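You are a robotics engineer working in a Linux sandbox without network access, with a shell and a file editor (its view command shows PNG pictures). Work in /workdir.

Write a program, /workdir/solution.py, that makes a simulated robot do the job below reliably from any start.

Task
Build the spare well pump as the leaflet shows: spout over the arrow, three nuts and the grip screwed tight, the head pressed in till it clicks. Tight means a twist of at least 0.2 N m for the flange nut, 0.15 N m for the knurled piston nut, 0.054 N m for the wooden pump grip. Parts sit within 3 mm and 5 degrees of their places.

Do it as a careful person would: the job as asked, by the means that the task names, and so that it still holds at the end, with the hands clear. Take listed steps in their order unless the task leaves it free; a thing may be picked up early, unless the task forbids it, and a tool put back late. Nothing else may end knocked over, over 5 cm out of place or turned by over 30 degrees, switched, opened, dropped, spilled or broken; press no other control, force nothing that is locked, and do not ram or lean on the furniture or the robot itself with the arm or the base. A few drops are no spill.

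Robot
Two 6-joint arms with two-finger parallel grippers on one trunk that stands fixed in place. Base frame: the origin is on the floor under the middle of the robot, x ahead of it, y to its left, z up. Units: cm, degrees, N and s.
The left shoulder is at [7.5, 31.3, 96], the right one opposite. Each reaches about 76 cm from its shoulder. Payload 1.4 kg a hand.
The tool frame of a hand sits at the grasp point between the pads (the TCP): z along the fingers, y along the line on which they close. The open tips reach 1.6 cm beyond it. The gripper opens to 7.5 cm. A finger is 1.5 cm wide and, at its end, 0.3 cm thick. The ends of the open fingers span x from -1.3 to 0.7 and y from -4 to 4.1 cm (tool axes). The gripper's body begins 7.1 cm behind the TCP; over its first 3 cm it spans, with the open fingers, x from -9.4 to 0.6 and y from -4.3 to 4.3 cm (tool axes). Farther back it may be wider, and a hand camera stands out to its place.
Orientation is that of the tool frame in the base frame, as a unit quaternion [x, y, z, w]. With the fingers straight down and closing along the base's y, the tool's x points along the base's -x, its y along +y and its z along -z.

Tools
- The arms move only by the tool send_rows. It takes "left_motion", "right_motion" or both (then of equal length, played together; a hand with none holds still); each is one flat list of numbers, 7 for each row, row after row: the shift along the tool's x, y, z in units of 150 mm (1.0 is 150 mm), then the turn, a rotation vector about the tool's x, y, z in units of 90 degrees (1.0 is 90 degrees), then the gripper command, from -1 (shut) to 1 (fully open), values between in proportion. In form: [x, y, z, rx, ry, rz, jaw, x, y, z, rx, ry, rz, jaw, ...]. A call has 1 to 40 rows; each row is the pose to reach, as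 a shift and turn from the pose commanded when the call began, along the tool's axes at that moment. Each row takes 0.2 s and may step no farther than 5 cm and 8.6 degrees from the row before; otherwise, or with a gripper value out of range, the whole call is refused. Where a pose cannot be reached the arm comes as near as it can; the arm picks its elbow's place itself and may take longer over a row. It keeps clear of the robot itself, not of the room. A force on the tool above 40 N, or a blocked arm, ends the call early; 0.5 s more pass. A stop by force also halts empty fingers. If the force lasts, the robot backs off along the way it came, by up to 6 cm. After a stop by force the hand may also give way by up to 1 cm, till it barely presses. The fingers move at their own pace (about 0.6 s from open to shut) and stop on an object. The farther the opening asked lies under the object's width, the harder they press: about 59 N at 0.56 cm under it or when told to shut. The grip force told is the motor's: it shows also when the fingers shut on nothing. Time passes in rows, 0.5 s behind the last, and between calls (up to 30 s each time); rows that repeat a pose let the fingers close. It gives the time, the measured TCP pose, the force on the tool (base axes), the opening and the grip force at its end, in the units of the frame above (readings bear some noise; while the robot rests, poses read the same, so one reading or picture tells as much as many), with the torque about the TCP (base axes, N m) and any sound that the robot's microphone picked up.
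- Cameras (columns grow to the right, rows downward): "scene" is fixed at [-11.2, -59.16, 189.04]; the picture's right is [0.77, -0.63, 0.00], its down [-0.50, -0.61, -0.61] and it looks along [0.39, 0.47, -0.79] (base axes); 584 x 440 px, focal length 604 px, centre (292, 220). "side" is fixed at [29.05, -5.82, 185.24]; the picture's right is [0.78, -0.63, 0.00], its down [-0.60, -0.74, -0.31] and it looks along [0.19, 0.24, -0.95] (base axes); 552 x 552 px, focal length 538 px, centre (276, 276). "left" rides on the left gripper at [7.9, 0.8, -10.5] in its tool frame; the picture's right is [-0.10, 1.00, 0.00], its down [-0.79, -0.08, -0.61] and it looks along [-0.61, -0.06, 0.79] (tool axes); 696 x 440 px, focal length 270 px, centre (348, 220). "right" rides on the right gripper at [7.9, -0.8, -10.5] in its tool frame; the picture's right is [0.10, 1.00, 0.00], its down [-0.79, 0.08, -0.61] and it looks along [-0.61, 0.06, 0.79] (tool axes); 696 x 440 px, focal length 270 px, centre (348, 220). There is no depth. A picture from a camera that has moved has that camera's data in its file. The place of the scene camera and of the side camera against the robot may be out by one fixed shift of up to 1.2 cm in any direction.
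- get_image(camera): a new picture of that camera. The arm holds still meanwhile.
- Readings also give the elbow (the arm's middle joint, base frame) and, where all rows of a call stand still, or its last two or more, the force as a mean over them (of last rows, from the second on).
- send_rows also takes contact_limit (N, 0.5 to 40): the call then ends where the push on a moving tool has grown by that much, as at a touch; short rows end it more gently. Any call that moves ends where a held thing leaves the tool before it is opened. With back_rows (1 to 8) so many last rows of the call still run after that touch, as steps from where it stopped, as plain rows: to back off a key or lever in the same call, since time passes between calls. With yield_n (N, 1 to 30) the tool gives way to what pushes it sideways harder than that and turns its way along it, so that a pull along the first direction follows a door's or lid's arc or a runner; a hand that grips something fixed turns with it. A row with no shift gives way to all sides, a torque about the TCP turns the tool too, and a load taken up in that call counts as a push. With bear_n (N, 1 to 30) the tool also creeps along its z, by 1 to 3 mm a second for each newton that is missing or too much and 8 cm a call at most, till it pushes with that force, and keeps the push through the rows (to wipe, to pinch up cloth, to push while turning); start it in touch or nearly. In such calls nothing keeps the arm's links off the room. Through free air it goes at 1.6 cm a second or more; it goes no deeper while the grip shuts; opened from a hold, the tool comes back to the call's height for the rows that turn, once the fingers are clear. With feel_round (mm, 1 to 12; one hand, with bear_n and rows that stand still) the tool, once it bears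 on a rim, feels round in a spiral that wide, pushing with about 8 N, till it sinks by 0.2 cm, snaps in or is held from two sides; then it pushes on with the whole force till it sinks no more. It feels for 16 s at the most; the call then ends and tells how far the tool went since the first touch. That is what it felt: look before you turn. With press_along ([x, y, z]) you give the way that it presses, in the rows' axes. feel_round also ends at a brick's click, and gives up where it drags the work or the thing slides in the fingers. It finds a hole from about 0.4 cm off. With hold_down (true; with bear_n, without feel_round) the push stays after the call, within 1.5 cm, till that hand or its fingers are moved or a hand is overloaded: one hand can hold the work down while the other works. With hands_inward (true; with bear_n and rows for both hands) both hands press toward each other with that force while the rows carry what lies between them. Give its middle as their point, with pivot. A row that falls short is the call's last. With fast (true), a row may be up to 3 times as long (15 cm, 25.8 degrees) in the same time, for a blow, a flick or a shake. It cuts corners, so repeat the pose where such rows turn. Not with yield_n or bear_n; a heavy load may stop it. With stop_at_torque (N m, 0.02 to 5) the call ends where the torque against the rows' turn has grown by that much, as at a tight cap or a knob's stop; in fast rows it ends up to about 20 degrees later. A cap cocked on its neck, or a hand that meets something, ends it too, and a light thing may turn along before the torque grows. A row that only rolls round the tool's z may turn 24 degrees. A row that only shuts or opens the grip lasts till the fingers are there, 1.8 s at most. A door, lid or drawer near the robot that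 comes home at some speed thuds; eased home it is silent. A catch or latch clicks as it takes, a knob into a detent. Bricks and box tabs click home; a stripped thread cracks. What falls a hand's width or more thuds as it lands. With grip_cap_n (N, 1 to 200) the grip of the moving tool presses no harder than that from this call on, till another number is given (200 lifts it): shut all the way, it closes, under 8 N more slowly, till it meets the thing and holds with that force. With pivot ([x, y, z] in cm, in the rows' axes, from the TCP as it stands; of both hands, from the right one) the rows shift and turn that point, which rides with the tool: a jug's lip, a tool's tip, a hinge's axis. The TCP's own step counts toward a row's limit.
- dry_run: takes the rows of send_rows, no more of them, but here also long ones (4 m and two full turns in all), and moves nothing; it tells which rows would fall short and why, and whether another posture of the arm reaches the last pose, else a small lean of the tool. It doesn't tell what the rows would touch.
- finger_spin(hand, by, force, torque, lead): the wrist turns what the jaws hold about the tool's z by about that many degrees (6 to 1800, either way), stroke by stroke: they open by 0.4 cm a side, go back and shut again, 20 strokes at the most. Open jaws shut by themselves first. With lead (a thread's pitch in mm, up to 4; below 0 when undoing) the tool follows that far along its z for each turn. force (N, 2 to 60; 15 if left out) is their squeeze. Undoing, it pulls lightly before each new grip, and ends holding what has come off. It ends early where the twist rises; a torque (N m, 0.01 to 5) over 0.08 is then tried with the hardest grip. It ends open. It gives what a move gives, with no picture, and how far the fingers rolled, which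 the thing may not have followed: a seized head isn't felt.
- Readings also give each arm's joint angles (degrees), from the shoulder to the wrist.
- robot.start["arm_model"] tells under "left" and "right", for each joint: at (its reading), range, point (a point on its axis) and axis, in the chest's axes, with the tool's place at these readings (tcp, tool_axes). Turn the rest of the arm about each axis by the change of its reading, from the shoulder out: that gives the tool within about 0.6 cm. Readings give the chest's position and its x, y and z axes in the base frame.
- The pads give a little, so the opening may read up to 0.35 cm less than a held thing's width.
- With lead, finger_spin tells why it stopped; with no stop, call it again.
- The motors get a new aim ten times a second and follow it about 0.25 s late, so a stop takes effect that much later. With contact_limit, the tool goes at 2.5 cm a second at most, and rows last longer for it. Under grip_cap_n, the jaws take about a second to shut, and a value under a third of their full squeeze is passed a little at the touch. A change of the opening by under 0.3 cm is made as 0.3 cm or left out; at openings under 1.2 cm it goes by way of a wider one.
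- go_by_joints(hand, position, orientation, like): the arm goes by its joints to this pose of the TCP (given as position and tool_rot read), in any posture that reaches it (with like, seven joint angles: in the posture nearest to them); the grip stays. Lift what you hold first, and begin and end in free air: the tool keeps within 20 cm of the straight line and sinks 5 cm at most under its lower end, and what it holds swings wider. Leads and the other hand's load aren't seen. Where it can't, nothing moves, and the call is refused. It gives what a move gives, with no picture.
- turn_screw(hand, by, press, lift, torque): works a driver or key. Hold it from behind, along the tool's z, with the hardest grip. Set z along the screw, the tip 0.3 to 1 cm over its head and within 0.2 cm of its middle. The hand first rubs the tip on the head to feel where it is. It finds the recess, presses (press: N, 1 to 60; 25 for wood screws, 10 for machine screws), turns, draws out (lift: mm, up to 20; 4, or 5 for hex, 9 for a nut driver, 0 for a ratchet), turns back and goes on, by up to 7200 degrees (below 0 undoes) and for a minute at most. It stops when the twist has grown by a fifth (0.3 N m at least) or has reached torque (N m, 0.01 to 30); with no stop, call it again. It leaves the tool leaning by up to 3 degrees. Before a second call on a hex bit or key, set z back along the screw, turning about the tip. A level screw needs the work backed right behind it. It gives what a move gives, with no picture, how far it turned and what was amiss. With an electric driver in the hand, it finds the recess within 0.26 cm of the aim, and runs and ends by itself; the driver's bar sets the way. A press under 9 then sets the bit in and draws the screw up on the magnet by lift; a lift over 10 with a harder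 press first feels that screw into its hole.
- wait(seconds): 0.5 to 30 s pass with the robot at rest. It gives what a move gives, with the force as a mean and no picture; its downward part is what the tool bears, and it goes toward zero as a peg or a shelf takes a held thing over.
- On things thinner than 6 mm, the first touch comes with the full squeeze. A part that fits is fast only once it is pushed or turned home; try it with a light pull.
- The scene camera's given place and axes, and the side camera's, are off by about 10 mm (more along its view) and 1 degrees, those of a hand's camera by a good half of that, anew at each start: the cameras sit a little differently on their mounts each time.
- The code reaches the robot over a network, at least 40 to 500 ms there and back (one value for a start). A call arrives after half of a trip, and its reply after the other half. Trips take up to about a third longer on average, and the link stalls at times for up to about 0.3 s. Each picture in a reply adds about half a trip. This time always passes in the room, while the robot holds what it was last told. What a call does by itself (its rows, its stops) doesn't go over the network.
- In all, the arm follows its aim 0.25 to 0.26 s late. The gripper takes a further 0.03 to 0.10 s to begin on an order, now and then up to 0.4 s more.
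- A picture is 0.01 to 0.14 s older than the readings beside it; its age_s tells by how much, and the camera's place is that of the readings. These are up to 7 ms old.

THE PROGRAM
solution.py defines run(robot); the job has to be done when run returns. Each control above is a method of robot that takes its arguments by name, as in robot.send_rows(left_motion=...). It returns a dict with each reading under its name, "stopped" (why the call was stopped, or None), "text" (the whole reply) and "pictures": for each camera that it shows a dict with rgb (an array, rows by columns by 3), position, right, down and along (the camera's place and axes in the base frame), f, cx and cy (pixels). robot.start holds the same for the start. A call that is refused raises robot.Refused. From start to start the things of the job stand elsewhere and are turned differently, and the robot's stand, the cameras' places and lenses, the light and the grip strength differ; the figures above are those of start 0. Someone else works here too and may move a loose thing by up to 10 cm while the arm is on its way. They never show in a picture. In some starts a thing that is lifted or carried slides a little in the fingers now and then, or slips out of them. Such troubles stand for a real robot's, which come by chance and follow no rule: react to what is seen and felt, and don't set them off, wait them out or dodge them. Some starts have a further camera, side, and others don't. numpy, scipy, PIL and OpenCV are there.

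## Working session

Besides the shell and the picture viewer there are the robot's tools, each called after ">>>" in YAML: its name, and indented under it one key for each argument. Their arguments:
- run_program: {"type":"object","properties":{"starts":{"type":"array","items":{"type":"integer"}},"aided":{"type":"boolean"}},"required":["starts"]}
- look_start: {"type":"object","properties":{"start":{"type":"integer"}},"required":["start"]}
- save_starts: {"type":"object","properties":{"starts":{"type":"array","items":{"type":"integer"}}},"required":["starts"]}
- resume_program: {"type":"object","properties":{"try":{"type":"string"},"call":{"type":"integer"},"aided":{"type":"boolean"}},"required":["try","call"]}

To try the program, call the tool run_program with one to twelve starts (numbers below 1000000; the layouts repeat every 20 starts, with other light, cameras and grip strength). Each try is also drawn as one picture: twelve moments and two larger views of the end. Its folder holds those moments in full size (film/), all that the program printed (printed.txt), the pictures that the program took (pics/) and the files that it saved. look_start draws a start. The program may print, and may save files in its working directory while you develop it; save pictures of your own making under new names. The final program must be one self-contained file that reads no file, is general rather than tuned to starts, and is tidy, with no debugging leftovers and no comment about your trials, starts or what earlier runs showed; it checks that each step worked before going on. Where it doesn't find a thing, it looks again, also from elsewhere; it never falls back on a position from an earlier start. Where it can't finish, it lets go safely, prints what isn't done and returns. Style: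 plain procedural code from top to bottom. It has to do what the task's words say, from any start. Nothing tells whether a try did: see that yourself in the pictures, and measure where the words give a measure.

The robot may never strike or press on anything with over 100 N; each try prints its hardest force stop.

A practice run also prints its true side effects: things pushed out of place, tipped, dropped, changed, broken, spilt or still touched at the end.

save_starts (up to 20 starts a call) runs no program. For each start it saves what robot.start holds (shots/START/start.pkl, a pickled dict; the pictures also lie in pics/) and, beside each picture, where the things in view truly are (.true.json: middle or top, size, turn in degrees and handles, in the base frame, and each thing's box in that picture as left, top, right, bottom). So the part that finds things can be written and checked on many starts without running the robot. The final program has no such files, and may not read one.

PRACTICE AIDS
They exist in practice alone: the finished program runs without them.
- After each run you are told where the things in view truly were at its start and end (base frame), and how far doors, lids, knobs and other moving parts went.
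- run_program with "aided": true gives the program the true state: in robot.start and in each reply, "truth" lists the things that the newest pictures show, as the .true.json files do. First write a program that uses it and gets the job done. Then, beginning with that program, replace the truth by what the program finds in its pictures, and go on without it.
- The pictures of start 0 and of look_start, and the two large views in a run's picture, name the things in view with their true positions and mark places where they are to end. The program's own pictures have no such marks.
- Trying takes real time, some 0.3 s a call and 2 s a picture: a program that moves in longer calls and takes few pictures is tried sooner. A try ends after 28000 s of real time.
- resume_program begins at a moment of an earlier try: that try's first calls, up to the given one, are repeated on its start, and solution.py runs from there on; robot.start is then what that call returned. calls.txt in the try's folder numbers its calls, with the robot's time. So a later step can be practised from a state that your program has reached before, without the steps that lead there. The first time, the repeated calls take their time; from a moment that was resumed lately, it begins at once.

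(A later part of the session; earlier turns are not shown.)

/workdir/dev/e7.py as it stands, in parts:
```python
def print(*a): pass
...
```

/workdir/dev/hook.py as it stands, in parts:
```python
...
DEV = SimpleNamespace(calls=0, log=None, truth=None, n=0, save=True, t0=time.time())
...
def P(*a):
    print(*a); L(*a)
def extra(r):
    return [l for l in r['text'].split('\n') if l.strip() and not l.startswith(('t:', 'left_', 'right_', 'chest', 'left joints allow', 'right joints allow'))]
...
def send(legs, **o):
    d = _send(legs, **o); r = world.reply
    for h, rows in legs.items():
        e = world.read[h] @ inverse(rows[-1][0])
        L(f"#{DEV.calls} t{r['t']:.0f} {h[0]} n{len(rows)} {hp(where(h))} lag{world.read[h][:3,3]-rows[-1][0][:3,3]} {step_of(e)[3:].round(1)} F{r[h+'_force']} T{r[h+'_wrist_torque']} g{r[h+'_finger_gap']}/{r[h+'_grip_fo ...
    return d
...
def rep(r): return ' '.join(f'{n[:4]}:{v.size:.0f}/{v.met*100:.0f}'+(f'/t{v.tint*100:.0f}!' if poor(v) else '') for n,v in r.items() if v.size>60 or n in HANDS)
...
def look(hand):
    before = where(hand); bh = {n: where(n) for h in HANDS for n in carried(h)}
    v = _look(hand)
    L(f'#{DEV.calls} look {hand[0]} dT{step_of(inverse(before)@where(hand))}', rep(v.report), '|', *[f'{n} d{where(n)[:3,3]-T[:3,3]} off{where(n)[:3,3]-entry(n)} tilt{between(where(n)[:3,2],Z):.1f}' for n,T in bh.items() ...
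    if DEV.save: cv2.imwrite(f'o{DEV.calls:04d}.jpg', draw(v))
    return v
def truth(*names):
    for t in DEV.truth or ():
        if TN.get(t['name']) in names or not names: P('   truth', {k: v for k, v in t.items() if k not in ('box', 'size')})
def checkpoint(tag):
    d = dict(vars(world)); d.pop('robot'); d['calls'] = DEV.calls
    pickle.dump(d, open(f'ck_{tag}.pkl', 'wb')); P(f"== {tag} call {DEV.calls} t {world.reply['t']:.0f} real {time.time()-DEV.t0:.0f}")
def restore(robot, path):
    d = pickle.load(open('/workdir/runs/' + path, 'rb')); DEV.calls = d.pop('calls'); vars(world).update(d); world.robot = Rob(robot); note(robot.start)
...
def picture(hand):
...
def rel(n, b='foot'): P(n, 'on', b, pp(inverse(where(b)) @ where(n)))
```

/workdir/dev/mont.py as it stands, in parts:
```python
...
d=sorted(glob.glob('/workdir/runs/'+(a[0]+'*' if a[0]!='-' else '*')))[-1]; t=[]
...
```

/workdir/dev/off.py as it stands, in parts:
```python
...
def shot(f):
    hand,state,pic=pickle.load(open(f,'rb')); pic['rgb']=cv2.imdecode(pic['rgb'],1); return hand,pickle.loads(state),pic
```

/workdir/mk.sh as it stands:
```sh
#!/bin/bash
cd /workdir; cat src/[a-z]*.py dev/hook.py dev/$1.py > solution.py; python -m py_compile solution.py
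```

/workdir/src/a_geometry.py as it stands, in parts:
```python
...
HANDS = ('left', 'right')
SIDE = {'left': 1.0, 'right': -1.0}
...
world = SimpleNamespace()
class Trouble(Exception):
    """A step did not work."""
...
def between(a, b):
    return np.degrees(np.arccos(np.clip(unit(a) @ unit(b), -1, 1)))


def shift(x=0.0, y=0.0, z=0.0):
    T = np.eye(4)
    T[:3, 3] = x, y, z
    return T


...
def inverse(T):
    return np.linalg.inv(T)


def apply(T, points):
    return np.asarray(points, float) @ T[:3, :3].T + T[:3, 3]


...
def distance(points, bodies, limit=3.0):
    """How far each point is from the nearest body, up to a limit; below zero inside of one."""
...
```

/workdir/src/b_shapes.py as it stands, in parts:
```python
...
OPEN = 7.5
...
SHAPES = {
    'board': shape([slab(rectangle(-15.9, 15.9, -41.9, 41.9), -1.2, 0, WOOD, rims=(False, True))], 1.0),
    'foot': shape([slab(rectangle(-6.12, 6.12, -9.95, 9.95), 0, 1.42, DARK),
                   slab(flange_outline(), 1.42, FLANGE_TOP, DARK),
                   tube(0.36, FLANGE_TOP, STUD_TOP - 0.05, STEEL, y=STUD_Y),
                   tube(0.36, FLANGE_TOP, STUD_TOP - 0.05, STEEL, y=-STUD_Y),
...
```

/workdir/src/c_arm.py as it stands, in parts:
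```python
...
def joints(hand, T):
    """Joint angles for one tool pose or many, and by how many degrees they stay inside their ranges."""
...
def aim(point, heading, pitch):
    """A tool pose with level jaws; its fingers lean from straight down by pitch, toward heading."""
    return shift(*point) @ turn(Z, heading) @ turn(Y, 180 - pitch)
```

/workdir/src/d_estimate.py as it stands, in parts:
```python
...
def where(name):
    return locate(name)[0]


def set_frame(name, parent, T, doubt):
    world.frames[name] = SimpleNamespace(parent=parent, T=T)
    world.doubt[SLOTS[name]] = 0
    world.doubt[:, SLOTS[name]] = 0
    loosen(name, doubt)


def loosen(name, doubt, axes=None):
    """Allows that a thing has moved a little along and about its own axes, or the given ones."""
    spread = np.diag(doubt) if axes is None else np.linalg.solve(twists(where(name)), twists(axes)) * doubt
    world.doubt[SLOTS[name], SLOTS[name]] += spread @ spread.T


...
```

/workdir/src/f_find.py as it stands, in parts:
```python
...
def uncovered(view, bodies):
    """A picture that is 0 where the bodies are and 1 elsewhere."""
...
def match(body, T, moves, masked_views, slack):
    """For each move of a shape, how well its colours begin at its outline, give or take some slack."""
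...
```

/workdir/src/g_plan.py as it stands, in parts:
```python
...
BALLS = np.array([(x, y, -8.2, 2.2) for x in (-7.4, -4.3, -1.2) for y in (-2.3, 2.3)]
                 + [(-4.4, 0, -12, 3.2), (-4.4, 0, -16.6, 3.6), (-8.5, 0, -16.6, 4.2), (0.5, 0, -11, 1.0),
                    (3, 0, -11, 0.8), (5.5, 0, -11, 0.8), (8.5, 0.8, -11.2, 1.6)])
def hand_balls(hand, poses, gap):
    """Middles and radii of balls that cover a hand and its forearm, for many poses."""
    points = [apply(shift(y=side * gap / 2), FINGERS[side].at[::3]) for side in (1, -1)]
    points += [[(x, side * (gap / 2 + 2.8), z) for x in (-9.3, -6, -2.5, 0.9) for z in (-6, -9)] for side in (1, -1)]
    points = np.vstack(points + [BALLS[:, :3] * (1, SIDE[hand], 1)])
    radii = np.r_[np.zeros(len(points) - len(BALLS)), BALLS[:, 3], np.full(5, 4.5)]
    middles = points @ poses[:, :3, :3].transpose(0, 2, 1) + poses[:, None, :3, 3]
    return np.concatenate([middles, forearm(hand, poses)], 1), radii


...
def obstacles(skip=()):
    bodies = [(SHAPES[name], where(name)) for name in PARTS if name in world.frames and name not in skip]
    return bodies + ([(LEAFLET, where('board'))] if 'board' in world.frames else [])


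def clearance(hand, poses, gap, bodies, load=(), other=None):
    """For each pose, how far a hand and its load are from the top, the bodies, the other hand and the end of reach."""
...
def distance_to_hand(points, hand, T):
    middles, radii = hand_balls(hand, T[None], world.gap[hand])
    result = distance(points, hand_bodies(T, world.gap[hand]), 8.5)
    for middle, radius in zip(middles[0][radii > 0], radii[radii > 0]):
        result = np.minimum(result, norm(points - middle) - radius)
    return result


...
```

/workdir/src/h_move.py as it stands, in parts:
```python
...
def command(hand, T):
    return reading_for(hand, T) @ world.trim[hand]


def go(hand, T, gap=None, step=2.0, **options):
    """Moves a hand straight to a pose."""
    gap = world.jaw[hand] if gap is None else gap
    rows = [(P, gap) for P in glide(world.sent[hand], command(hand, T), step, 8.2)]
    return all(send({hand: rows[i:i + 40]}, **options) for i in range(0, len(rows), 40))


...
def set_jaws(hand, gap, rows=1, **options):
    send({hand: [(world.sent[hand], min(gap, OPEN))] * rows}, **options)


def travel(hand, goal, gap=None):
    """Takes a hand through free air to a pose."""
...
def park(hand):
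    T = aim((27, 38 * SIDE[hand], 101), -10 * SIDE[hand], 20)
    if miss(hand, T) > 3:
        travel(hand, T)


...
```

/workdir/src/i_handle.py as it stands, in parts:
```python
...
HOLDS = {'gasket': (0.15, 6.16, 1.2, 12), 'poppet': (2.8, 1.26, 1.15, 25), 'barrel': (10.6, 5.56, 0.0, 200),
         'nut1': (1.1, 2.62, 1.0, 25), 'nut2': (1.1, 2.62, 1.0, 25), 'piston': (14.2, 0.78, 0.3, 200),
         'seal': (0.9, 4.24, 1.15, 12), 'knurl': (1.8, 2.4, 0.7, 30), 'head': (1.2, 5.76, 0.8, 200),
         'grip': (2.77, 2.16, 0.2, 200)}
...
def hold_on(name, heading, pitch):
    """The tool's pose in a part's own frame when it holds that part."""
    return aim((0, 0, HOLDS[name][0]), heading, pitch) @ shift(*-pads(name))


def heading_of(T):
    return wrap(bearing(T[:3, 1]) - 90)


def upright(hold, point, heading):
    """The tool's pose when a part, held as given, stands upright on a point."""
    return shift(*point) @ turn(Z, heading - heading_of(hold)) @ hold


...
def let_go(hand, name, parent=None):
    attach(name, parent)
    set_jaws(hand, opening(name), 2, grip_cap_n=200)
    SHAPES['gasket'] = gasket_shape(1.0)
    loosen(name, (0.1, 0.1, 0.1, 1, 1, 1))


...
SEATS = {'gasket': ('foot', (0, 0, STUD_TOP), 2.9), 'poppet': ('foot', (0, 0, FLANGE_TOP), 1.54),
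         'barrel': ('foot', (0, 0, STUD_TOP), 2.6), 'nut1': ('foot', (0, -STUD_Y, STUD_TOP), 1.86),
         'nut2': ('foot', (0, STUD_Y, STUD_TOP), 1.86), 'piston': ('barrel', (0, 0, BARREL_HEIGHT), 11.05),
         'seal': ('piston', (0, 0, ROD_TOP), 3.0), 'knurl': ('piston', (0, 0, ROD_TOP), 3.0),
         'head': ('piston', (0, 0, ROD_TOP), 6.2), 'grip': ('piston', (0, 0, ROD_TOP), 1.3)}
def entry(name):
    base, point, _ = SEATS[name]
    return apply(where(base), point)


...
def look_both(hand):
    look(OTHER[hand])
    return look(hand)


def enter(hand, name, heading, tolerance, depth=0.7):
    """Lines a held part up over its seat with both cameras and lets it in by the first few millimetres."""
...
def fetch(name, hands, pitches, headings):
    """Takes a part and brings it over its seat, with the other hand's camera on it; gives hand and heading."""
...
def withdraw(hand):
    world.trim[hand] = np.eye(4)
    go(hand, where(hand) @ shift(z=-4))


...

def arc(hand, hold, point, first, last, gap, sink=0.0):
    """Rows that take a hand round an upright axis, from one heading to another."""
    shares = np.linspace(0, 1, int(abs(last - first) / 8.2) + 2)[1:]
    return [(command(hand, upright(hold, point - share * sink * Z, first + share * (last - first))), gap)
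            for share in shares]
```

```bash
cd /workdir && cat > dev/t_q.py <<'E'
import sys; sys.path.insert(0,'dev')
from off import *
hand,st,pic=shot('runs/025_start1/s0187.pkl'); vars(world).update(st)
pt=entry('nut1')-1.0*Z
for pitch in (50,55,60,65,70):
  for gap in (2.4,4.0):
    hs=np.arange(0,-41,-5)
    print(pitch,gap,clearance('left',[upright(hold_on('nut1',0,pitch),pt,h) for h in hs],gap,[(SHAPES['barrel'],where('barrel'))]))
T=upright(hold_on('nut1',0,50),pt,-15)
m,r=hand_balls('left',T[None],4.0); d=distance(m[0],[(SHAPES['barrel'],where('barrel'))],8.5)-r
for i in np.argsort(d)[:6]: print(apply(inverse(T),m[0][i]),r[i],d[i],apply(inverse(where('barrel')),m[0][i]))
E
python dev/t_q.py; python dev/mont.py - 187 f-1 -n 1 -s 0.8
```

```text
50 2.4 [-0.2   0.06  0.33  0.6   0.88  1.15  1.19  1.19  1.19]
50 4.0 [-0.57 -0.22  0.03  0.28  0.59  0.92  1.19  1.19  1.19]
55 2.4 [0.3  0.65 0.99 1.17 1.17 1.17 1.17 1.17 1.17]
55 4.0 [-0.06  0.22  0.56  0.92  1.17  1.17  1.17  1.17  1.17]
60 2.4 [0.92 1.17 1.17 1.17 1.17 1.17 1.17 1.17 1.17]
60 4.0 [0.39 0.79 1.17 1.17 1.17 1.17 1.17 1.17 1.16]
65 2.4 [1.16 1.16 1.16 1.17 1.17 1.17 1.16 1.16 1.16]
65 4.0 [0.86 1.16 1.16 1.17 1.17 1.16 1.16 1.16 1.16]
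70 2.4 [1.16 1.17 1.17 1.17 1.17 1.17 1.17 1.17 1.17]
70 4.0 [1.16 1.17 1.17 1.17 1.17 1.17 1.17 1.17 1.17]
[-7.02 -4.23 -5.74] 0.0 0.27818057055733236 [ 1.46 -2.68 12.48]
[-6.44 -4.14 -5.31] 0.0 0.37573061482821934 [ 1.48 -2.78 11.76]
[-5.86 -4.04 -4.88] 0.0 0.47328065909910766 [ 1.5  -2.88 11.04]
[-7.4 -2.3 -8.2] 2.2 0.6009255040532993 [ 2.55 -4.96 14.36]
[-6.  -4.8 -6. ] 0.0 0.6059161623434157 [ 2.43 -2.34 11.87]
[-5.16 -3.82 -4.24] 0.0 0.624339612101537 [ 1.41 -3.09 10.09]
```

View /workdir/runs/025_start1/film.png

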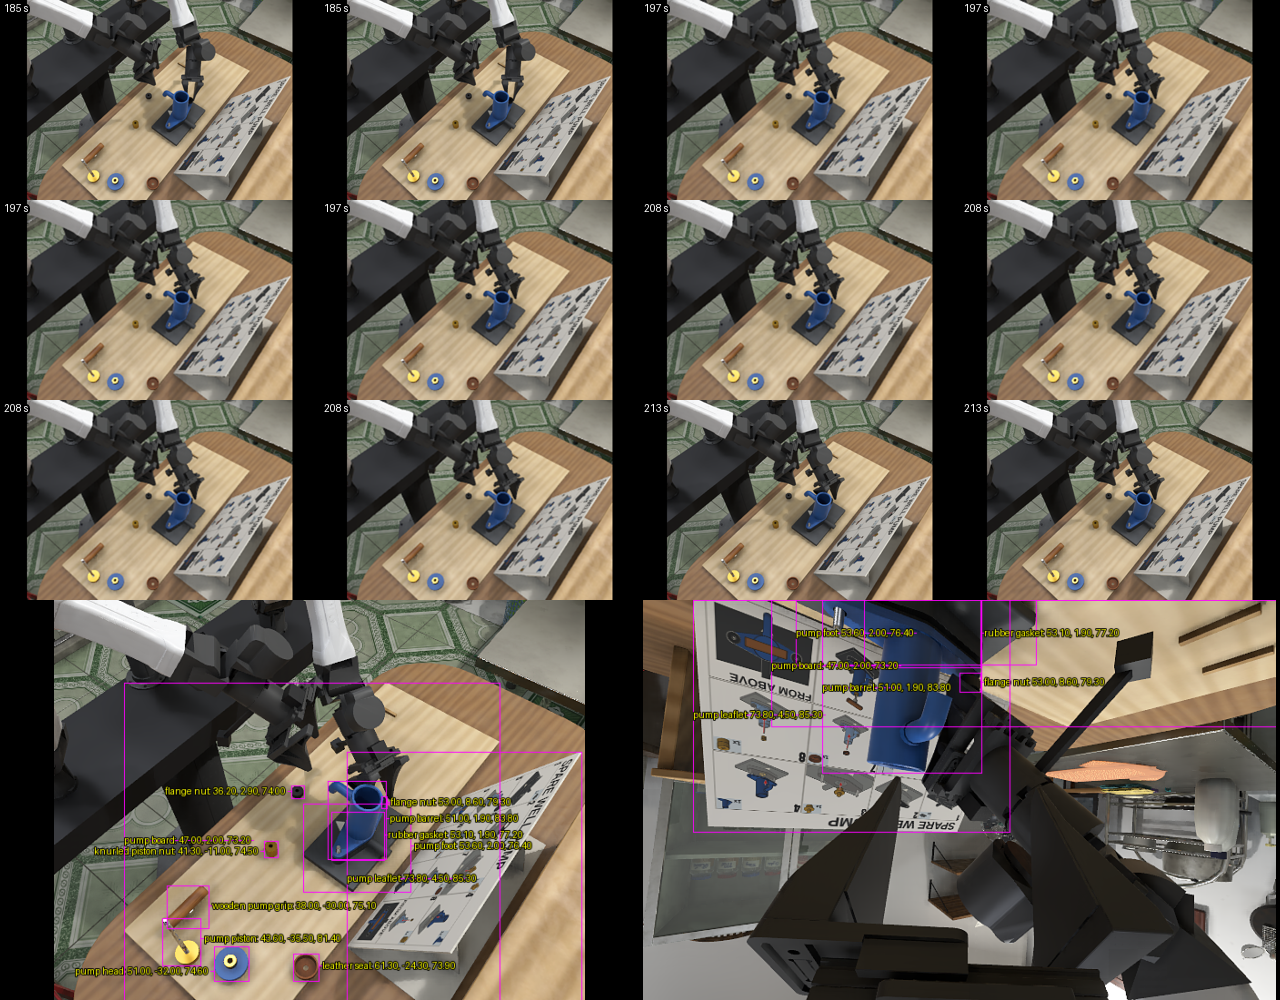

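```bash
cd /workdir && python - <<'E'
p='src/g_plan.py'; s=open(p).read()
s=s.replace("""    points = np.vstack(points + [BALLS[:, :3] * (1, SIDE[hand], 1)])
    radii = np.r_[np.zeros(len(points) - len(BALLS)), BALLS[:, 3], np.full(5, 4.5)]
""","""    points = np.vstack(points)
    radii = np.r_[0.7 * np.clip(-(points[:, 2] + 1) / 5, 0, 1), BALLS[:, 3], np.full(5, 4.5)]
    points = np.vstack([points, BALLS[:, :3] * (1, SIDE[hand], 1)])
""").replace("(gap / 2 + 2.8)","(gap / 2 + 2.4)").replace("zip(middles[0][radii > 0], radii[radii > 0])","zip(middles[0][radii > 0.75], radii[radii > 0.75])")
open(p,'w').write(s)
p='src/i_handle.py'; s=open(p).read()
s=s[:s.index("def arc(hand")].rstrip()+'\n'
open(p,'w').write(s)
E
cat > src/j_screw.py <<'E'


# ---------------------------------------------------------------- screwing

def find_on_seat(name, views):
    """Finds how far down its stud or rod a part sits, and lets it ride with that from now on."""
    base, point, way = SEATS[name]
    world.frames.pop(name, None)
    depths = np.arange(-0.4, way + 0.2, 0.05)
    scores = match(SHAPES[name], where(base) @ shift(*point), -np.outer(depths, Z),
                   [(view, uncovered(view, view.hands)) for view in views], 0.05)
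    set_frame(name, base, shift(*point) @ shift(z=-depths[scores.argmax()]), (0.03, 0.03, 0.1, 1, 1, 0.1))
    return scores.max() > 0.2


def plan_strokes(hand, name, point, pitches, bodies, other=None):
    """The hold and the widest free range of headings for turning a part that stands on a point."""
    best, headings, gap = None, np.arange(130, -131, -5), HOLDS[name][1] + 1.4
    for pitch in pitches:
        hold = hold_on(name, 0, pitch)
        poses = np.array([upright(hold, point, heading) for heading in headings])
        free = clearance(hand, poses, gap, bodies, other=other) > 0.6
        calm = np.abs(np.diff(joints(hand, poses)[0][:, :3], axis=0)).max(1) < 7
        run = 0
        for i, good in enumerate(free[1:] & free[:-1] & calm):
            run = min(run + 5, 100) if good else 0
            if run >= 20 and (best is None or run > best.first - best.last):
                best = SimpleNamespace(name=name, hold=hold, point=point, first=headings[i + 1] + run, last=headings[i + 1])
    if best is None:
        raise Trouble(f'the {hand} hand has no room to turn the {name}')
    return best


def sweep(hand, job, start, end, gap, count):
    """Rows that work the jaws and then take a hand round the job's axis, easing in and out."""
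    shares = (1 - np.cos(np.linspace(0, np.pi, count + 1))) / 2
    return [(command(hand, upright(job.hold, job.point, start + share * (end - start))), gap) for share in shares]


def stroke_rows(hand, job, bite, count):
    width = HOLDS[job.name][1]
    return sweep(hand, job, job.first, job.last, width - bite, count) + sweep(hand, job, job.last, job.first, width + 1.4, count)
E
cat > dev/x3.py <<'E'
def run(robot):
    restore(robot,'020_start1/ck_nutover.pkl')
    name,hand='nut1','left'
    let_go(hand,name,'foot')
    find_on_seat(name,[picture(hand)]); look_both(hand); rel(name)
    job=plan_strokes(hand,name,entry(name)-1.86*Z,(55,60,65),obstacles([name]))
    P(job.first,job.last,between(job.hold[:3,2],-Z))
    world.trim[hand]=np.eye(4)
    job.point=where(name)[:3,3]
    go(hand, upright(job.hold,job.point,-55))
    send({hand: sweep(hand,job,-55,job.first,4.0,8)},fast=True)
    for i in range(13):
        job.point=where(name)[:3,3]-0.04*Z
        ok=send({hand: stroke_rows(hand,job,0.35,6)*2+stroke_rows(hand,job,0.35,5)}, fast=True)
        world.frames[name].T[2,3]-=0.04; loosen(name,(0,0,0.05,0,0,0))
        v=look(hand); z=(inverse(where('foot'))@where(name))[2,3]; P(i,ok,round(z,2),rep(v.report))
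        if not ok: break
    checkpoint('a')
E
./mk.sh x3
```

```text
(no output)
```

>>> resume_program:
  try: "020_start1"
  call: 180

```text
start 1: the program crashed; ended at 187 s after 4 calls; force stops 0; side effects: none; picture: runs/026_start1/film.png
truly, at the start (base frame, cm): pump foot middle [53.6, 2.0, 76.4], turned -90.0 degrees; rubber gasket middle [37.0, 31.0, 74.1], turned -90.0 degrees; brass poppet middle [46.6, 19.7, 74.8], turned -60.0 degrees; pump barrel middle [50.4, 31.0, 79.4], turned -90.0 degrees; pump piston middle [43.6, -35.5, 81.4], turned 82.0 degrees; leather seal middle [61.3, -24.3, 73.9], turned -168.0 degrees; flange nut middle [43.6, 12.4, 74.0], turned -70.0 degrees; flange nut middle [36.2, 2.9, 74.0], turned 74.0 degrees; knurled piston nut middle [41.3, -11.0, 74.5], turned 5.0 degrees; pump head middle [51.0, -32.0, 74.6], turned -90.0 degrees; wooden pump grip middle [38.0, -30.0, 75.1], turned -90.0 degrees; pump board middle [47.0, 2.0, 73.2], turned -90.0 degrees
truly, at the end (base frame, cm): pump foot middle [53.6, 2.0, 76.4], turned -90.0 degrees; rubber gasket middle [53.0, 1.9, 76.9], turned 90.0 degrees; pump barrel middle [50.3, 2.0, 83.3], turned -90.0 degrees; pump piston middle [43.6, -35.5, 81.4], turned 82.0 degrees; leather seal middle [61.3, -24.3, 73.9], turned -168.0 degrees; flange nut middle [53.0, 8.6, 79.4], turned -168.0 degrees; flange nut middle [36.2, 2.9, 74.0], turned 74.0 degrees; knurled piston nut middle [41.3, -11.0, 74.5], turned 5.0 degrees; pump head middle [51.0, -32.0, 74.6], turned -90.0 degrees; wooden pump grip middle [38.0, -30.0, 75.1], turned -90.0 degrees; pump board middle [47.0, 2.0, 73.2], turned -90.0 degrees; pump leaflet middle [73.8, 4.5, 85.3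], turned -89.0 degrees
nut1 on foot (0.02 -6.61 5.43 tilt0.6@131 yaw0.0)
Traceback (most recent call last):
  File "solution.py", line 1390, in run
    job=plan_strokes(hand,name,entry(name)-1.86*Z,(55,60,65),obstacles([name]))
  File "solution.py", line 1301, in plan_strokes
    raise Trouble(f'the {hand} hand has no room to turn the {name}')
<run_path>.Trouble: the left hand has no room to turn the nut1
```

```bash
cd /workdir && grep -E '^#' runs/026_start1/log.txt | grep -v look | tail -14 | cut -c1-400
```

```text
#181 t187 l n2 (54.13 9.24 81.69 h-54.5 p48.3 r0.2) lag[-0.01  0.01 -0.08] [0.2 0.2 0.2] F[0.8, 0.5, -0.1] T[-0.03, 0.01, -0.04] g4.41/0.1 {'grip_cap_n': 200}  
```

```bash
cd /workdir && sed -i 's/poses = np.array(\[upright(hold, point, heading) for heading in headings\])/poses = np.array([upright(hold, point + 0.5 * Z, heading) for heading in headings])/' src/j_screw.py && cat > dev/t_q.py <<'E'
import sys; sys.path.insert(0,'dev')
from off import *
hand,st,pic=shot('runs/025_start1/s0187.pkl'); vars(world).update(st)
for hand,name in (('left','nut1'),('right','nut2')):
  for p in (50,55,60,65,70):
    try: j=plan_strokes(hand,name,entry(name)-1.86*Z,(p,),obstacles([name])); print(hand,p,j.first,j.last)
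    except Trouble as e: print(e)
E
python dev/t_q.py; ./mk.sh x3
```

```text
left 50 -30 -85
left 55 -20 -85
left 60 -15 -80
left 65 -5 -80
left 70 -5 -80
right 50 85 35
right 55 85 25
right 60 85 15
right 65 85 40
right 70 85 40
```

>>> resume_program:
  try: "020_start1"
  call: 180

```text
start 1: the program ran to its end; ended at 303 s after 28 calls; force stops 1, the hardest at 42 N; side effects: none; picture: runs/027_start1/film.png
truly, at the start (base frame, cm): pump foot middle [53.6, 2.0, 76.4], turned -90.0 degrees; rubber gasket middle [37.0, 31.0, 74.1], turned -90.0 degrees; brass poppet middle [46.6, 19.7, 74.8], turned -60.0 degrees; pump barrel middle [50.4, 31.0, 79.4], turned -90.0 degrees; pump piston middle [43.6, -35.5, 81.4], turned 82.0 degrees; leather seal middle [61.3, -24.3, 73.9], turned -168.0 degrees; flange nut middle [43.6, 12.4, 74.0], turned -70.0 degrees; flange nut middle [36.2, 2.9, 74.0], turned 74.0 degrees; knurled piston nut middle [41.3, -11.0, 74.5], turned 5.0 degrees; pump head middle [51.0, -32.0, 74.6], turned -90.0 degrees; wooden pump grip middle [38.0, -30.0, 75.1], turned -90.0 degrees; pump board middle [47.0, 2.0, 73.2], turned -90.0 degrees
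truly, at the end (base frame, cm): pump foot middle [53.7, 2.0, 76.4], turned -90.0 degrees; rubber gasket middle [53.1, 1.9, 76.9], turned 90.0 degrees; pump barrel middle [50.4, 1.9, 83.3], turned -91.0 degrees; pump piston middle [43.6, -35.5, 81.4], turned 82.0 degrees; leather seal middle [61.3, -24.3, 73.9], turned -168.0 degrees; flange nut middle [53.1, 8.6, 78.7], turned 158.0 degrees; flange nut middle [36.2, 2.9, 74.0], turned 74.0 degrees; knurled piston nut middle [41.3, -11.0, 74.5], turned 5.0 degrees; pump head middle [51.0, -32.0, 74.6], turned -90.0 degrees; wooden pump grip middle [38.0, -30.0, 75.1], turned -90.0 degrees; pump board middle [47.0, 2.0, 73.2], turned -90.0 degrees; pump leaflet middle [73.8, 4.5, 85.3], turned -89.0 degrees
nut1 on foot (0.02 -6.61 5.43 tilt0.6@131 yaw0.0)
-5 -80 65.0
0 True 5.33 boar:289/100 foot:1889/71 barr:1073/87 nut1:240/97 left:254/100
1 True 5.26 boar:288/100 foot:1873/70 barr:1084/85 nut1:239/94 left:254/100
2 True 5.18 boar:285/100 foot:1907/71 barr:1065/85 nut1:239/98 left:254/100
3 True 5.1 boar:286/100 foot:1939/70 barr:1018/91 nut1:240/99 left:254/100
4 True 5.02 boar:285/100 foot:1934/70 barr:1016/90 nut1:240/99 left:254/100
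5 True 4.95 boar:284/95 foot:1966/55 barr:1008/65 nut1:235/80 left:254/100
6 True 4.9 boar:284/85 foot:1986/72 barr:978/84 nut1:236/97 left:254/100
7 True 4.81 boar:284/95 foot:2015/67 barr:971/91 nut1:237/92 left:254/100
8 True 4.73 boar:285/85 foot:1995/74 barr:955/94 nut1:219/97 left:254/100
9 True 4.67 boar:284/85 foot:2022/70 barr:939/94 nut1:214/99 left:254/100
10 False 4.6 boar:259/100 head:186/79 foot:1468/59 barr:686/73 pist:274/86 nut1:167/73 left:254/100
== a call 208 t 303 real 333
```

```bash
cd /workdir && grep -E '^#' runs/027_start1/log.txt | grep -v look | tail -14 | cut -c1-400
```

```text
#181 t187 l n2 (54.13 9.24 81.69 h-54.5 p48.3 r0.2) lag[-0.01  0.01 -0.08] [0.2 0.2 0.2] F[0.8, 0.5, -0.1] T[-0.03, 0.01, -0.04] g4.41/0.1 {'grip_cap_n': 200}  
#185 t189 l n3 (53.92 9.64 80.44 h-54.9 p65.1 r0.1) lag[0.09 0.14 0.12] [ 0.  -0.1  0.1] F[1.0, 0.1, -0.3] T[0.02, 0.03, 0.06] g4.41/0.1   
#186 t192 l n9 (53.56 8.79 80.48 h-5.4 p65.2 r-0.4) lag[ 0.1  -0.07  0.16] [-0.4 -0.1 -0.4] F[-1.6, 0.4, 1.9] T[0.02, -0.06, 0.01] g4.0/0.1 {'fast': True}  
#187 t201 l n40 (53.49 8.86 80.43 h-5.1 p65.1 r-0.2) lag[-0.   -0.04  0.14] [-0.2 -0.1 -0.1] F[-1.5, 0.0, 0.3] T[0.01, 0.0, -0.05] g4.06/0.1 {'fast': True}  
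#189 t211 l n40 (53.62 8.87 80.41 h-5.1 p65.1 r0.3) lag[ 0.12 -0.03  0.23] [ 0.3 -0.1 -0.2] F[-1.9, 1.6, 0.2] T[-0.04, -0.02, -0.04] g3.98/0.1 {'fast': True}  
#191 t222 l n40 (53.55 8.89 80.27 h-5.0 p65.1 r0.0) lag[ 0.05 -0.    0.16] [ 0.  -0.1 -0. ] F[-1.5, 0.5, 0.9] T[-0.02, 0.0, -0.04] g4.03/0.0 {'fast': True}  
#193 t232 l n40 (53.54 8.85 80.12 h-5.1 p65.3 r0.1) lag[ 0.04 -0.04  0.07] [ 0.1 -0.3 -0.1] F[-1.6, 0.9, 0.6] T[-0.02, -0.03, -0.05] g4.06/0.0 {'fast': True}  
#195 t242 l n40 (53.58 8.84 80.08 h-5.0 p65.1 r0.2) lag[ 0.08 -0.05  0.13] [ 0.2 -0.1 -0. ] F[-1.2, 1.0, 0.7] T[0.0, 0.0, -0.04] g4.06/0.1 {'fast': True}  
#197 t252 l n40 (53.44 8.92 80.03 h-5.3 p65.1 r0.0) lag[-0.06  0.03  0.15] [ 0.  -0.1 -0.2] F[-2.5, 1.0, 2.1] T[0.04, -0.01, -0.07] g3.99/0.0 {'fast': True}  
#199 t262 l n40 (53.46 8.89 79.92 h-5.2 p65.3 r0.1) lag[-0.03  0.01  0.11] [ 0.1 -0.3 -0.2] F[-0.4, -0.7, -0.6] T[-0.04, -0.04, -0.02] g4.06/0.0 {'fast': True}  
#201 t272 l n40 (53.57 8.88 79.77 h-5.0 p65.1 r0.1) lag[ 0.06 -0.    0.02] [ 0.1 -0.1 -0.1] F[-0.1, 0.7, 1.8] T[0.03, 0.06, -0.05] g3.99/0.0 {'fast': True}  
#203 t283 l n40 (53.51 8.84 79.79 h-5.3 p65.3 r0.1) lag[ 0.01 -0.05  0.12] [ 0.  -0.2 -0.3] F[-0.2, 1.5, 1.1] T[-0.02, 0.01, -0.03] g4.02/0.0 {'fast': True}  
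#205 t293 l n40 (53.57 8.84 79.70 h-5.1 p65.3 r0.1) lag[ 0.07 -0.04  0.12] [ 0.1 -0.3 -0.1] F[-0.2, -0.5, 0.9] T[0.05, 0.08, -0.05] g3.99/0.0 {'fast': True}  
#207 t303 l n40 (52.46 9.13 78.77 h-33.5 p61.9 r-2.8) lag[-1.06  0.08 -0.92] [ -3.3   5.3 -28.5] F[-3.9, 3.5, 2.1] T[-0.14, -0.03, -0.08] g3.98/0.1 {'fast': True} stopped in row 40 (left hand): the force on the tool passed its limit at 42 N (the readings are from after the stop); the commanded pose is now the measured one ['stops so far: 1, the hardest at 42 N', 'stopped in row 40 (left hand): the
```

```bash
cd /workdir && cat > dev/x3.py <<'E'
def run(robot):
    restore(robot,'027_start1/ck_a.pkl'); world.sent=dict(world.read)
    name,hand='nut1','left'
    job=plan_strokes(hand,name,entry(name)-1.86*Z,(65,),obstacles([name]))
    job.point=where(name)[:3,3]+0.35*Z
    go(hand, upright(job.hold,job.point,-35),4.0)
    send({hand: sweep(hand,job,-35,job.first,4.0,8)},fast=True)
    def tr():
        look(hand); P('   ',[(t['centre'],t['yaw']) for t in DEV.truth if t['name']=='flange nut' and t['centre'][2]>76], round((inverse(where('foot'))@where(name))[2,3],2))
    tr()
    for bite,tq in ((0.35,0.15),(0.35,0.15),(0.35,0.15),(0.35,0.25),(0.6,0.25),(0.6,0.25),(0.6,0.4),(0.6,0.4),(2,0.6),(2,0.6),(2,0.9),(2,0.9),(2,1.5),(2,1.5)):
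        gap=2.62-bite
        set_jaws(hand,gap,2)
        rows=[(command(hand, upright(job.hold, job.point, a)), gap) for a in np.linspace(job.first,job.last,20)[1:]]
        ok=send({hand: rows}, stop_at_torque=tq); r=world.reply
        a=heading_of(where(hand))
        P(bite,tq,ok,round(a),r['left_wrist_torque'],r['left_finger_gap'],r['left_grip_force'],[l[:70] for l in extra(r) if 'so far' not in l])
        set_jaws(hand,4.0)
        send({hand: sweep(hand,job,a,job.first,4.0,8)},fast=True)
        tr()
    checkpoint('a')
E
./mk.sh x3
```

```text
(no output)
```

>>> resume_program:
  try: "027_start1"
  call: 208
  aided: true

```text
start 1: the program crashed; ended at 308 s after 5 calls; force stops 2, the hardest at 42 N; side effects: spare pump barrel is still touched; spare pump nut0 is still touched; picture: runs/028_start1/film.png
truly, at the start (base frame, cm): pump foot middle [53.6, 2.0, 76.4], turned -90.0 degrees; rubber gasket middle [37.0, 31.0, 74.1], turned -90.0 degrees; brass poppet middle [46.6, 19.7, 74.8], turned -60.0 degrees; pump barrel middle [50.4, 31.0, 79.4], turned -90.0 degrees; pump piston middle [43.6, -35.5, 81.4], turned 82.0 degrees; leather seal middle [61.3, -24.3, 73.9], turned -168.0 degrees; flange nut middle [43.6, 12.4, 74.0], turned -70.0 degrees; flange nut middle [36.2, 2.9, 74.0], turned 74.0 degrees; knurled piston nut middle [41.3, -11.0, 74.5], turned 5.0 degrees; pump head middle [51.0, -32.0, 74.6], turned -90.0 degrees; wooden pump grip middle [38.0, -30.0, 75.1], turned -90.0 degrees; pump board middle [47.0, 2.0, 73.2], turned -90.0 degrees
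truly, at the end (base frame, cm): pump foot middle [53.7, 2.0, 76.4], turned -90.0 degrees; rubber gasket middle [53.1, 1.8, 76.9], turned 90.0 degrees; pump barrel middle [50.4, 1.9, 83.3], turned -91.0 degrees; pump piston middle [43.6, -35.5, 81.4], turned 82.0 degrees; leather seal middle [61.4, -24.3, 73.9], turned -168.0 degrees; flange nut middle [53.1, 8.6, 78.7], turned 158.0 degrees; flange nut middle [36.3, 2.9, 74.0], turned 74.0 degrees; knurled piston nut middle [41.4, -11.0, 74.5], turned 5.0 degrees; pump head middle [51.0, -32.0, 74.6], turned -90.0 degrees; wooden pump grip middle [38.0, -30.0, 75.1], turned -90.0 degrees; pump board middle [47.1, 2.0, 73.2], turned -90.0 degrees; pump leaflet middle [73.8, 4.5, 85.3], turned -89.0 degrees
    [([53.1, 8.6, 78.7], 158.0)] 4.6
Traceback (most recent call last):
  File "solution.py", line 1399, in run
    ok=send({hand: rows}, stop_at_torque=tq); r=world.reply
  File "solution.py", line 1343, in send
    d = _send(legs, **o); r = world.reply
  File "solution.py", line 922, in send
    reply = world.robot.send_rows(**motion, **options)
  File "solution.py", line 1336, in g
    r = f(**k); DEV.last = r
Refused: row 1 steps farther than a row can; nothing moved
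```

```bash
cd /workdir && cat runs/028_start1/log.txt | cut -c1-500; python dev/mont.py - 211 f-1 -n 1 -s 0.7; ls runs/028_start1/
```

```text
#209 t304 l n1 (52.83 9.47 79.11 h-35.2 p62.8 r-0.5) lag[-0.87  0.21 -0.71] [ 0.9  2.1 -0.2] F[-6.3, 3.2, -0.2] T[-0.02, 0.05, -0.07] g3.99/0.3   ['stops so far: 1, the hardest at 42 N']
#210 t306 l n9 (52.22 9.18 79.01 h-24.4 p62.5 r-0.2) lag[-1.29  0.23 -0.98] [ -0.7   3.5 -19.3] F[-6.1, 2.9, 4.0] T[-0.11, 0.0, -0.16] g3.98/0.1 {'fast': True} stopped in row 7 (left hand): the force on the tool passed its limit at 40 N (the readings are from after the stop); the commanded pose is now the measured one ['stops so far: 2, the hardest at 42 N', 'stopped in row 7 (left hand): the force on the tool passed its limit at 40 N (the readings are from after the stop); the commanded pose is
#211 look l dT[-0.01  0.05 -0.   -0.05 -0.01  0.02] boar:262/100 head:191/88 foot:1589/60 barr:598/88 nut1:171/63 left:250/96 |
    [([53.1, 8.6, 78.7], 158.0)] 4.6
#212 t308 l n2 (52.17 9.43 79.04 h-23.3 p62.1 r-0.1) lag[-0.08  0.21  0.03] [0.3 0.3 1.1] F[-6.5, 4.2, 3.4] T[-0.14, -0.05, -0.03] g2.37/4.7   ['stops so far: 2, the hardest at 42 N']
calls.txt
film
film.png
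log.txt
o0211.jpg
pics
printed.txt
s0211.pkl
solution.py
```

View /workdir/runs/028_start1/film.png

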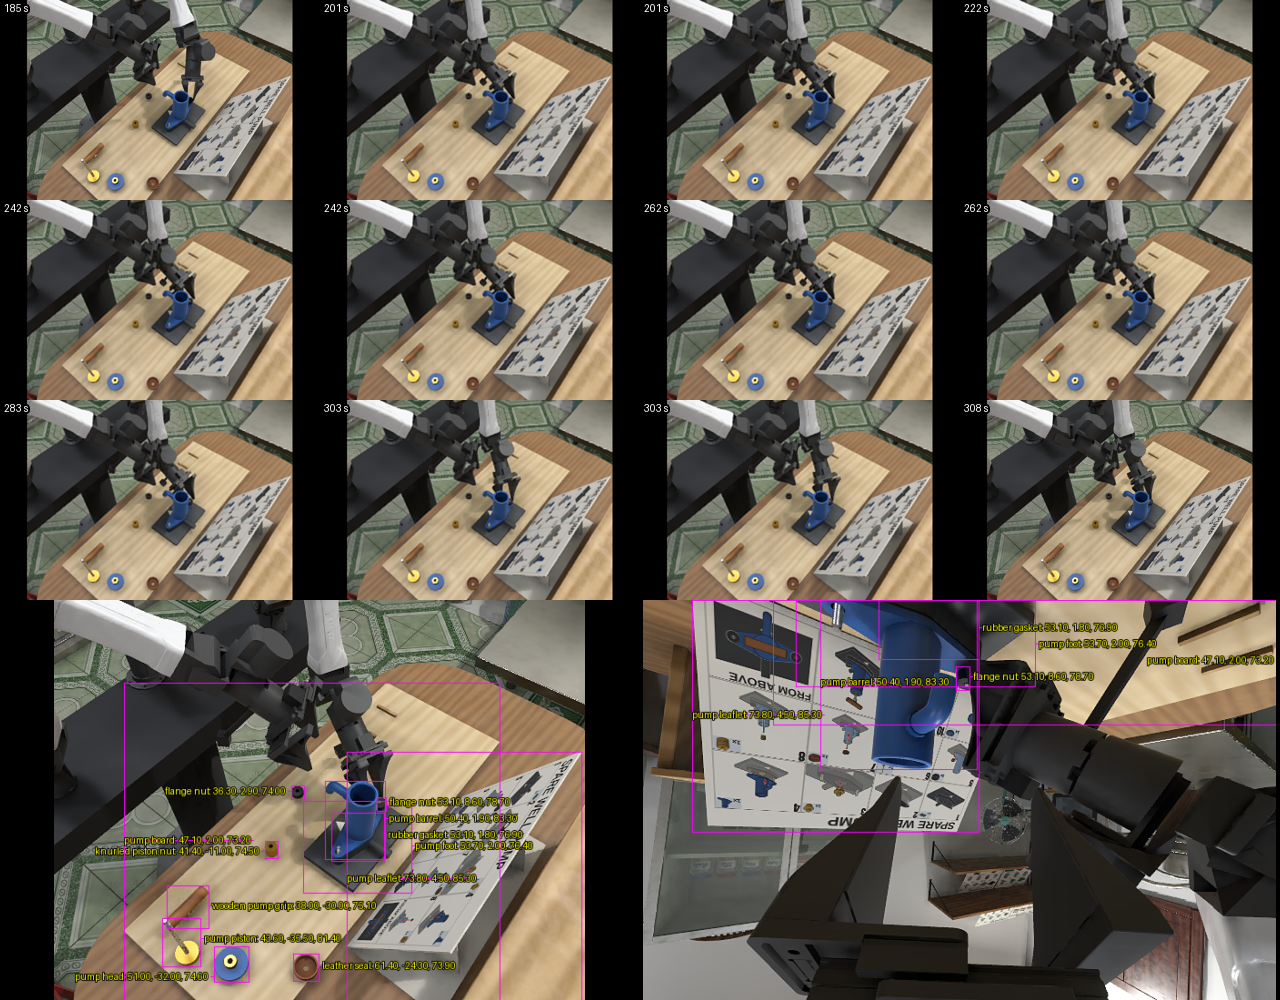

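```bash
cd /workdir && python - <<'E'
s=open('dev/x3.py').read()
s=s.replace("    go(hand, upright(job.hold,job.point,-35),4.0)\n","    go(hand, shift(z=1.5)@where(hand)@shift(z=-1.5),4.0); go(hand, upright(job.hold,job.point+0.5*Z,-35),4.0); go(hand, upright(job.hold,job.point,-35),4.0)\n")
open('dev/x3.py','w').write(s)
E
./mk.sh x3
```

```text
(no output)
```

>>> resume_program:
  try: "027_start1"
  call: 208
  aided: true

```text
start 1: the program ran to its end; ended at 411 s after 75 calls; force stops 0; side effects: none; picture: runs/029_start1/film.png
truly, at the start (base frame, cm): pump foot middle [53.6, 2.0, 76.4], turned -90.0 degrees; rubber gasket middle [37.0, 31.0, 74.1], turned -90.0 degrees; brass poppet middle [46.6, 19.7, 74.8], turned -60.0 degrees; pump barrel middle [50.4, 31.0, 79.4], turned -90.0 degrees; pump piston middle [43.6, -35.5, 81.4], turned 82.0 degrees; leather seal middle [61.3, -24.3, 73.9], turned -168.0 degrees; flange nut middle [43.6, 12.4, 74.0], turned -70.0 degrees; flange nut middle [36.2, 2.9, 74.0], turned 74.0 degrees; knurled piston nut middle [41.3, -11.0, 74.5], turned 5.0 degrees; pump head middle [51.0, -32.0, 74.6], turned -90.0 degrees; wooden pump grip middle [38.0, -30.0, 75.1], turned -90.0 degrees; pump board middle [47.0, 2.0, 73.2], turned -90.0 degrees
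truly, at the end (base frame, cm): pump foot middle [53.7, 2.0, 76.4], turned -90.0 degrees; rubber gasket middle [53.1, 1.9, 76.9], turned 90.0 degrees; pump barrel middle [50.3, 2.0, 83.3], turned -91.0 degrees; pump piston middle [43.6, -35.5, 81.4], turned 82.0 degrees; leather seal middle [61.3, -24.3, 73.9], turned -168.0 degrees; flange nut middle [53.0, 8.6, 78.7], turned 123.0 degrees; flange nut middle [36.2, 2.9, 74.0], turned 74.0 degrees; knurled piston nut middle [41.3, -11.0, 74.5], turned 5.0 degrees; pump head middle [51.0, -32.0, 74.6], turned -90.0 degrees; wooden pump grip middle [38.0, -30.0, 75.1], turned -90.0 degrees; pump board middle [47.0, 2.0, 73.2], turned -90.0 degrees; pump leaflet middle [73.8, 4.5, 85.3], turned -89.0 degrees
    [([53.1, 8.6, 78.7], 158.0)] 4.62
0.35 0.15 False -6 [0.0, -0.06, -0.01] 2.52 17.3 ['stopped in row 2 (left hand): the torque grew by the amount asked; the']
    [([53.1, 8.6, 78.7], 158.0)] 4.62
0.35 0.15 False -6 [0.03, 0.11, -0.07] 2.51 16.8 ['stopped in row 2 (left hand): the torque grew by the amount asked; the']
    [([53.1, 8.6, 78.7], 158.0)] 4.62
0.35 0.15 False -7 [-0.06, -0.01, -0.04] 2.52 17.3 ['stopped in row 2 (left hand): the torque grew by the amount asked; the']
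    [([53.1, 8.6, 78.7], 158.0)] 4.62
0.35 0.25 False -52 [0.04, -0.11, -0.04] 2.52 17.2 ['stopped in row 13 (left hand): the torque grew by the amount asked; th']
    [([53.1, 8.6, 78.7], 157.0)] 4.62
0.6 0.25 False -6 [-0.01, 0.06, 0.02] 2.44 32.0 ['stopped in row 2 (left hand): the torque grew by the amount asked; the']
    [([53.1, 8.6, 78.7], 154.0)] 4.62
0.6 0.25 False -7 [-0.09, 0.01, -0.29] 2.42 27.2 ['stopped in row 2 (left hand): the torque grew by the amount asked; the']
    [([53.0, 8.6, 78.7], 151.0)] 4.63
0.6 0.4 False -12 [0.13, -0.12, 0.01] 2.43 28.4 ['stopped in row 3 (left hand): the torque grew by the amount asked; the']
    [([53.0, 8.6, 78.7], 146.0)] 4.63
0.6 0.4 False -13 [0.09, -0.1, -0.04] 2.41 30.1 ['stopped in row 4 (left hand): the torque grew by the amount asked; the']
    [([53.0, 8.6, 78.7], 145.0)] 4.63
2 0.6 False -15 [0.05, -0.21, -0.15] 2.39 57.4 ['stopped in row 4 (left hand): the torque grew by the amount asked; the']
    [([53.0, 8.6, 78.7], 142.0)] 4.62
2 0.6 False -17 [0.03, -0.1, -0.13] 2.39 57.2 ['stopped in row 5 (left hand): the torque grew by the amount asked; the']
    [([53.0, 8.6, 78.7], 139.0)] 4.62
2 0.9 False -28 [0.09, -0.11, 0.0] 2.41 56.8 ['stopped in row 7 (left hand): the torque grew by the amount asked; the']
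    [([53.0, 8.6, 78.7], 130.0)] 4.62
2 0.9 False -31 [0.06, 0.1, 0.0] 2.41 56.7 ['stopped in row 8 (left hand): the torque grew by the amount asked; the']
    [([53.0, 8.6, 78.7], 128.0)] 4.62
2 1.5 True -80 [0.09, -0.16, 0.62] 2.41 57.3 []
    [([53.0, 8.6, 78.7], 124.0)] 4.62
2 1.5 True -80 [0.22, -0.2, 0.47] 2.39 57.5 []
    [([53.0, 8.6, 78.7], 123.0)] 4.62
== a call 283 t 411 real 190
```

```bash
cd /workdir && ls v | head -50
```

```text
a.png
a0.png
a1.png
a2.png
a3.png
b1.png
b2.png
b3.png
b4.png
b5.png
b6.png
b7.png
b8.png
scene0.png
scene1.png
scene2.png
scene3.png
side0.png
side1.png
side2.png
side3.png
```

```bash
cd /workdir && python - <<'E'
import cv2,numpy as np,glob
ims=[cv2.resize(cv2.imread(f),(330,240)) for f in sorted(glob.glob('v/a[0-9].png'))+sorted(glob.glob('v/b[0-9].png'))]
cv2.imwrite('v/a.png',np.vstack([np.hstack(ims[i:i+4]) for i in range(0,12,4)]))
E
```

```text
(no output)
```

View /workdir/v/a.png

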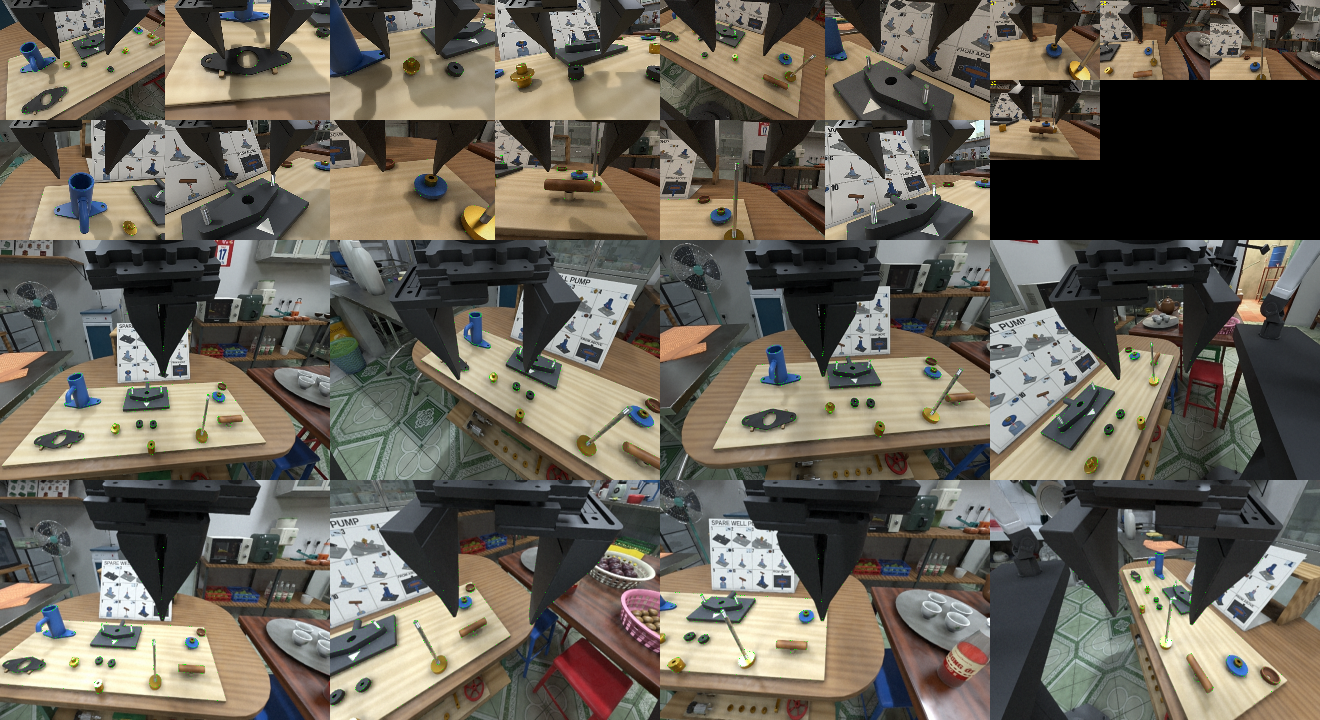

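```bash
cd /workdir && cat > dev/x3.py <<'E'
def run(robot):
    restore(robot,'027_start1/ck_a.pkl'); world.sent=dict(world.read)
    go('left', shift(z=2)@where('left')@shift(z=-4),OPEN)
    park('left')
    travel('right', aim((64,-8,93),20,55), OPEN); look('right')
    park('right')
    name='piston'
    hand,heading=fetch(name,HANDS,(70,60,80),(-45,-30,-60))
    enter(hand,name,heading,0.1)
    checkpoint('pistonin')
    let_go(hand,name,'foot')
    loosen(name,(0.1,0.1,3,1,1,1))
    look_both(hand); rel(name); truth('piston')
    withdraw(hand); look_both(hand); rel(name); truth('piston')
    checkpoint('piston')
E
./mk.sh x3
```

```text
(no output)
```

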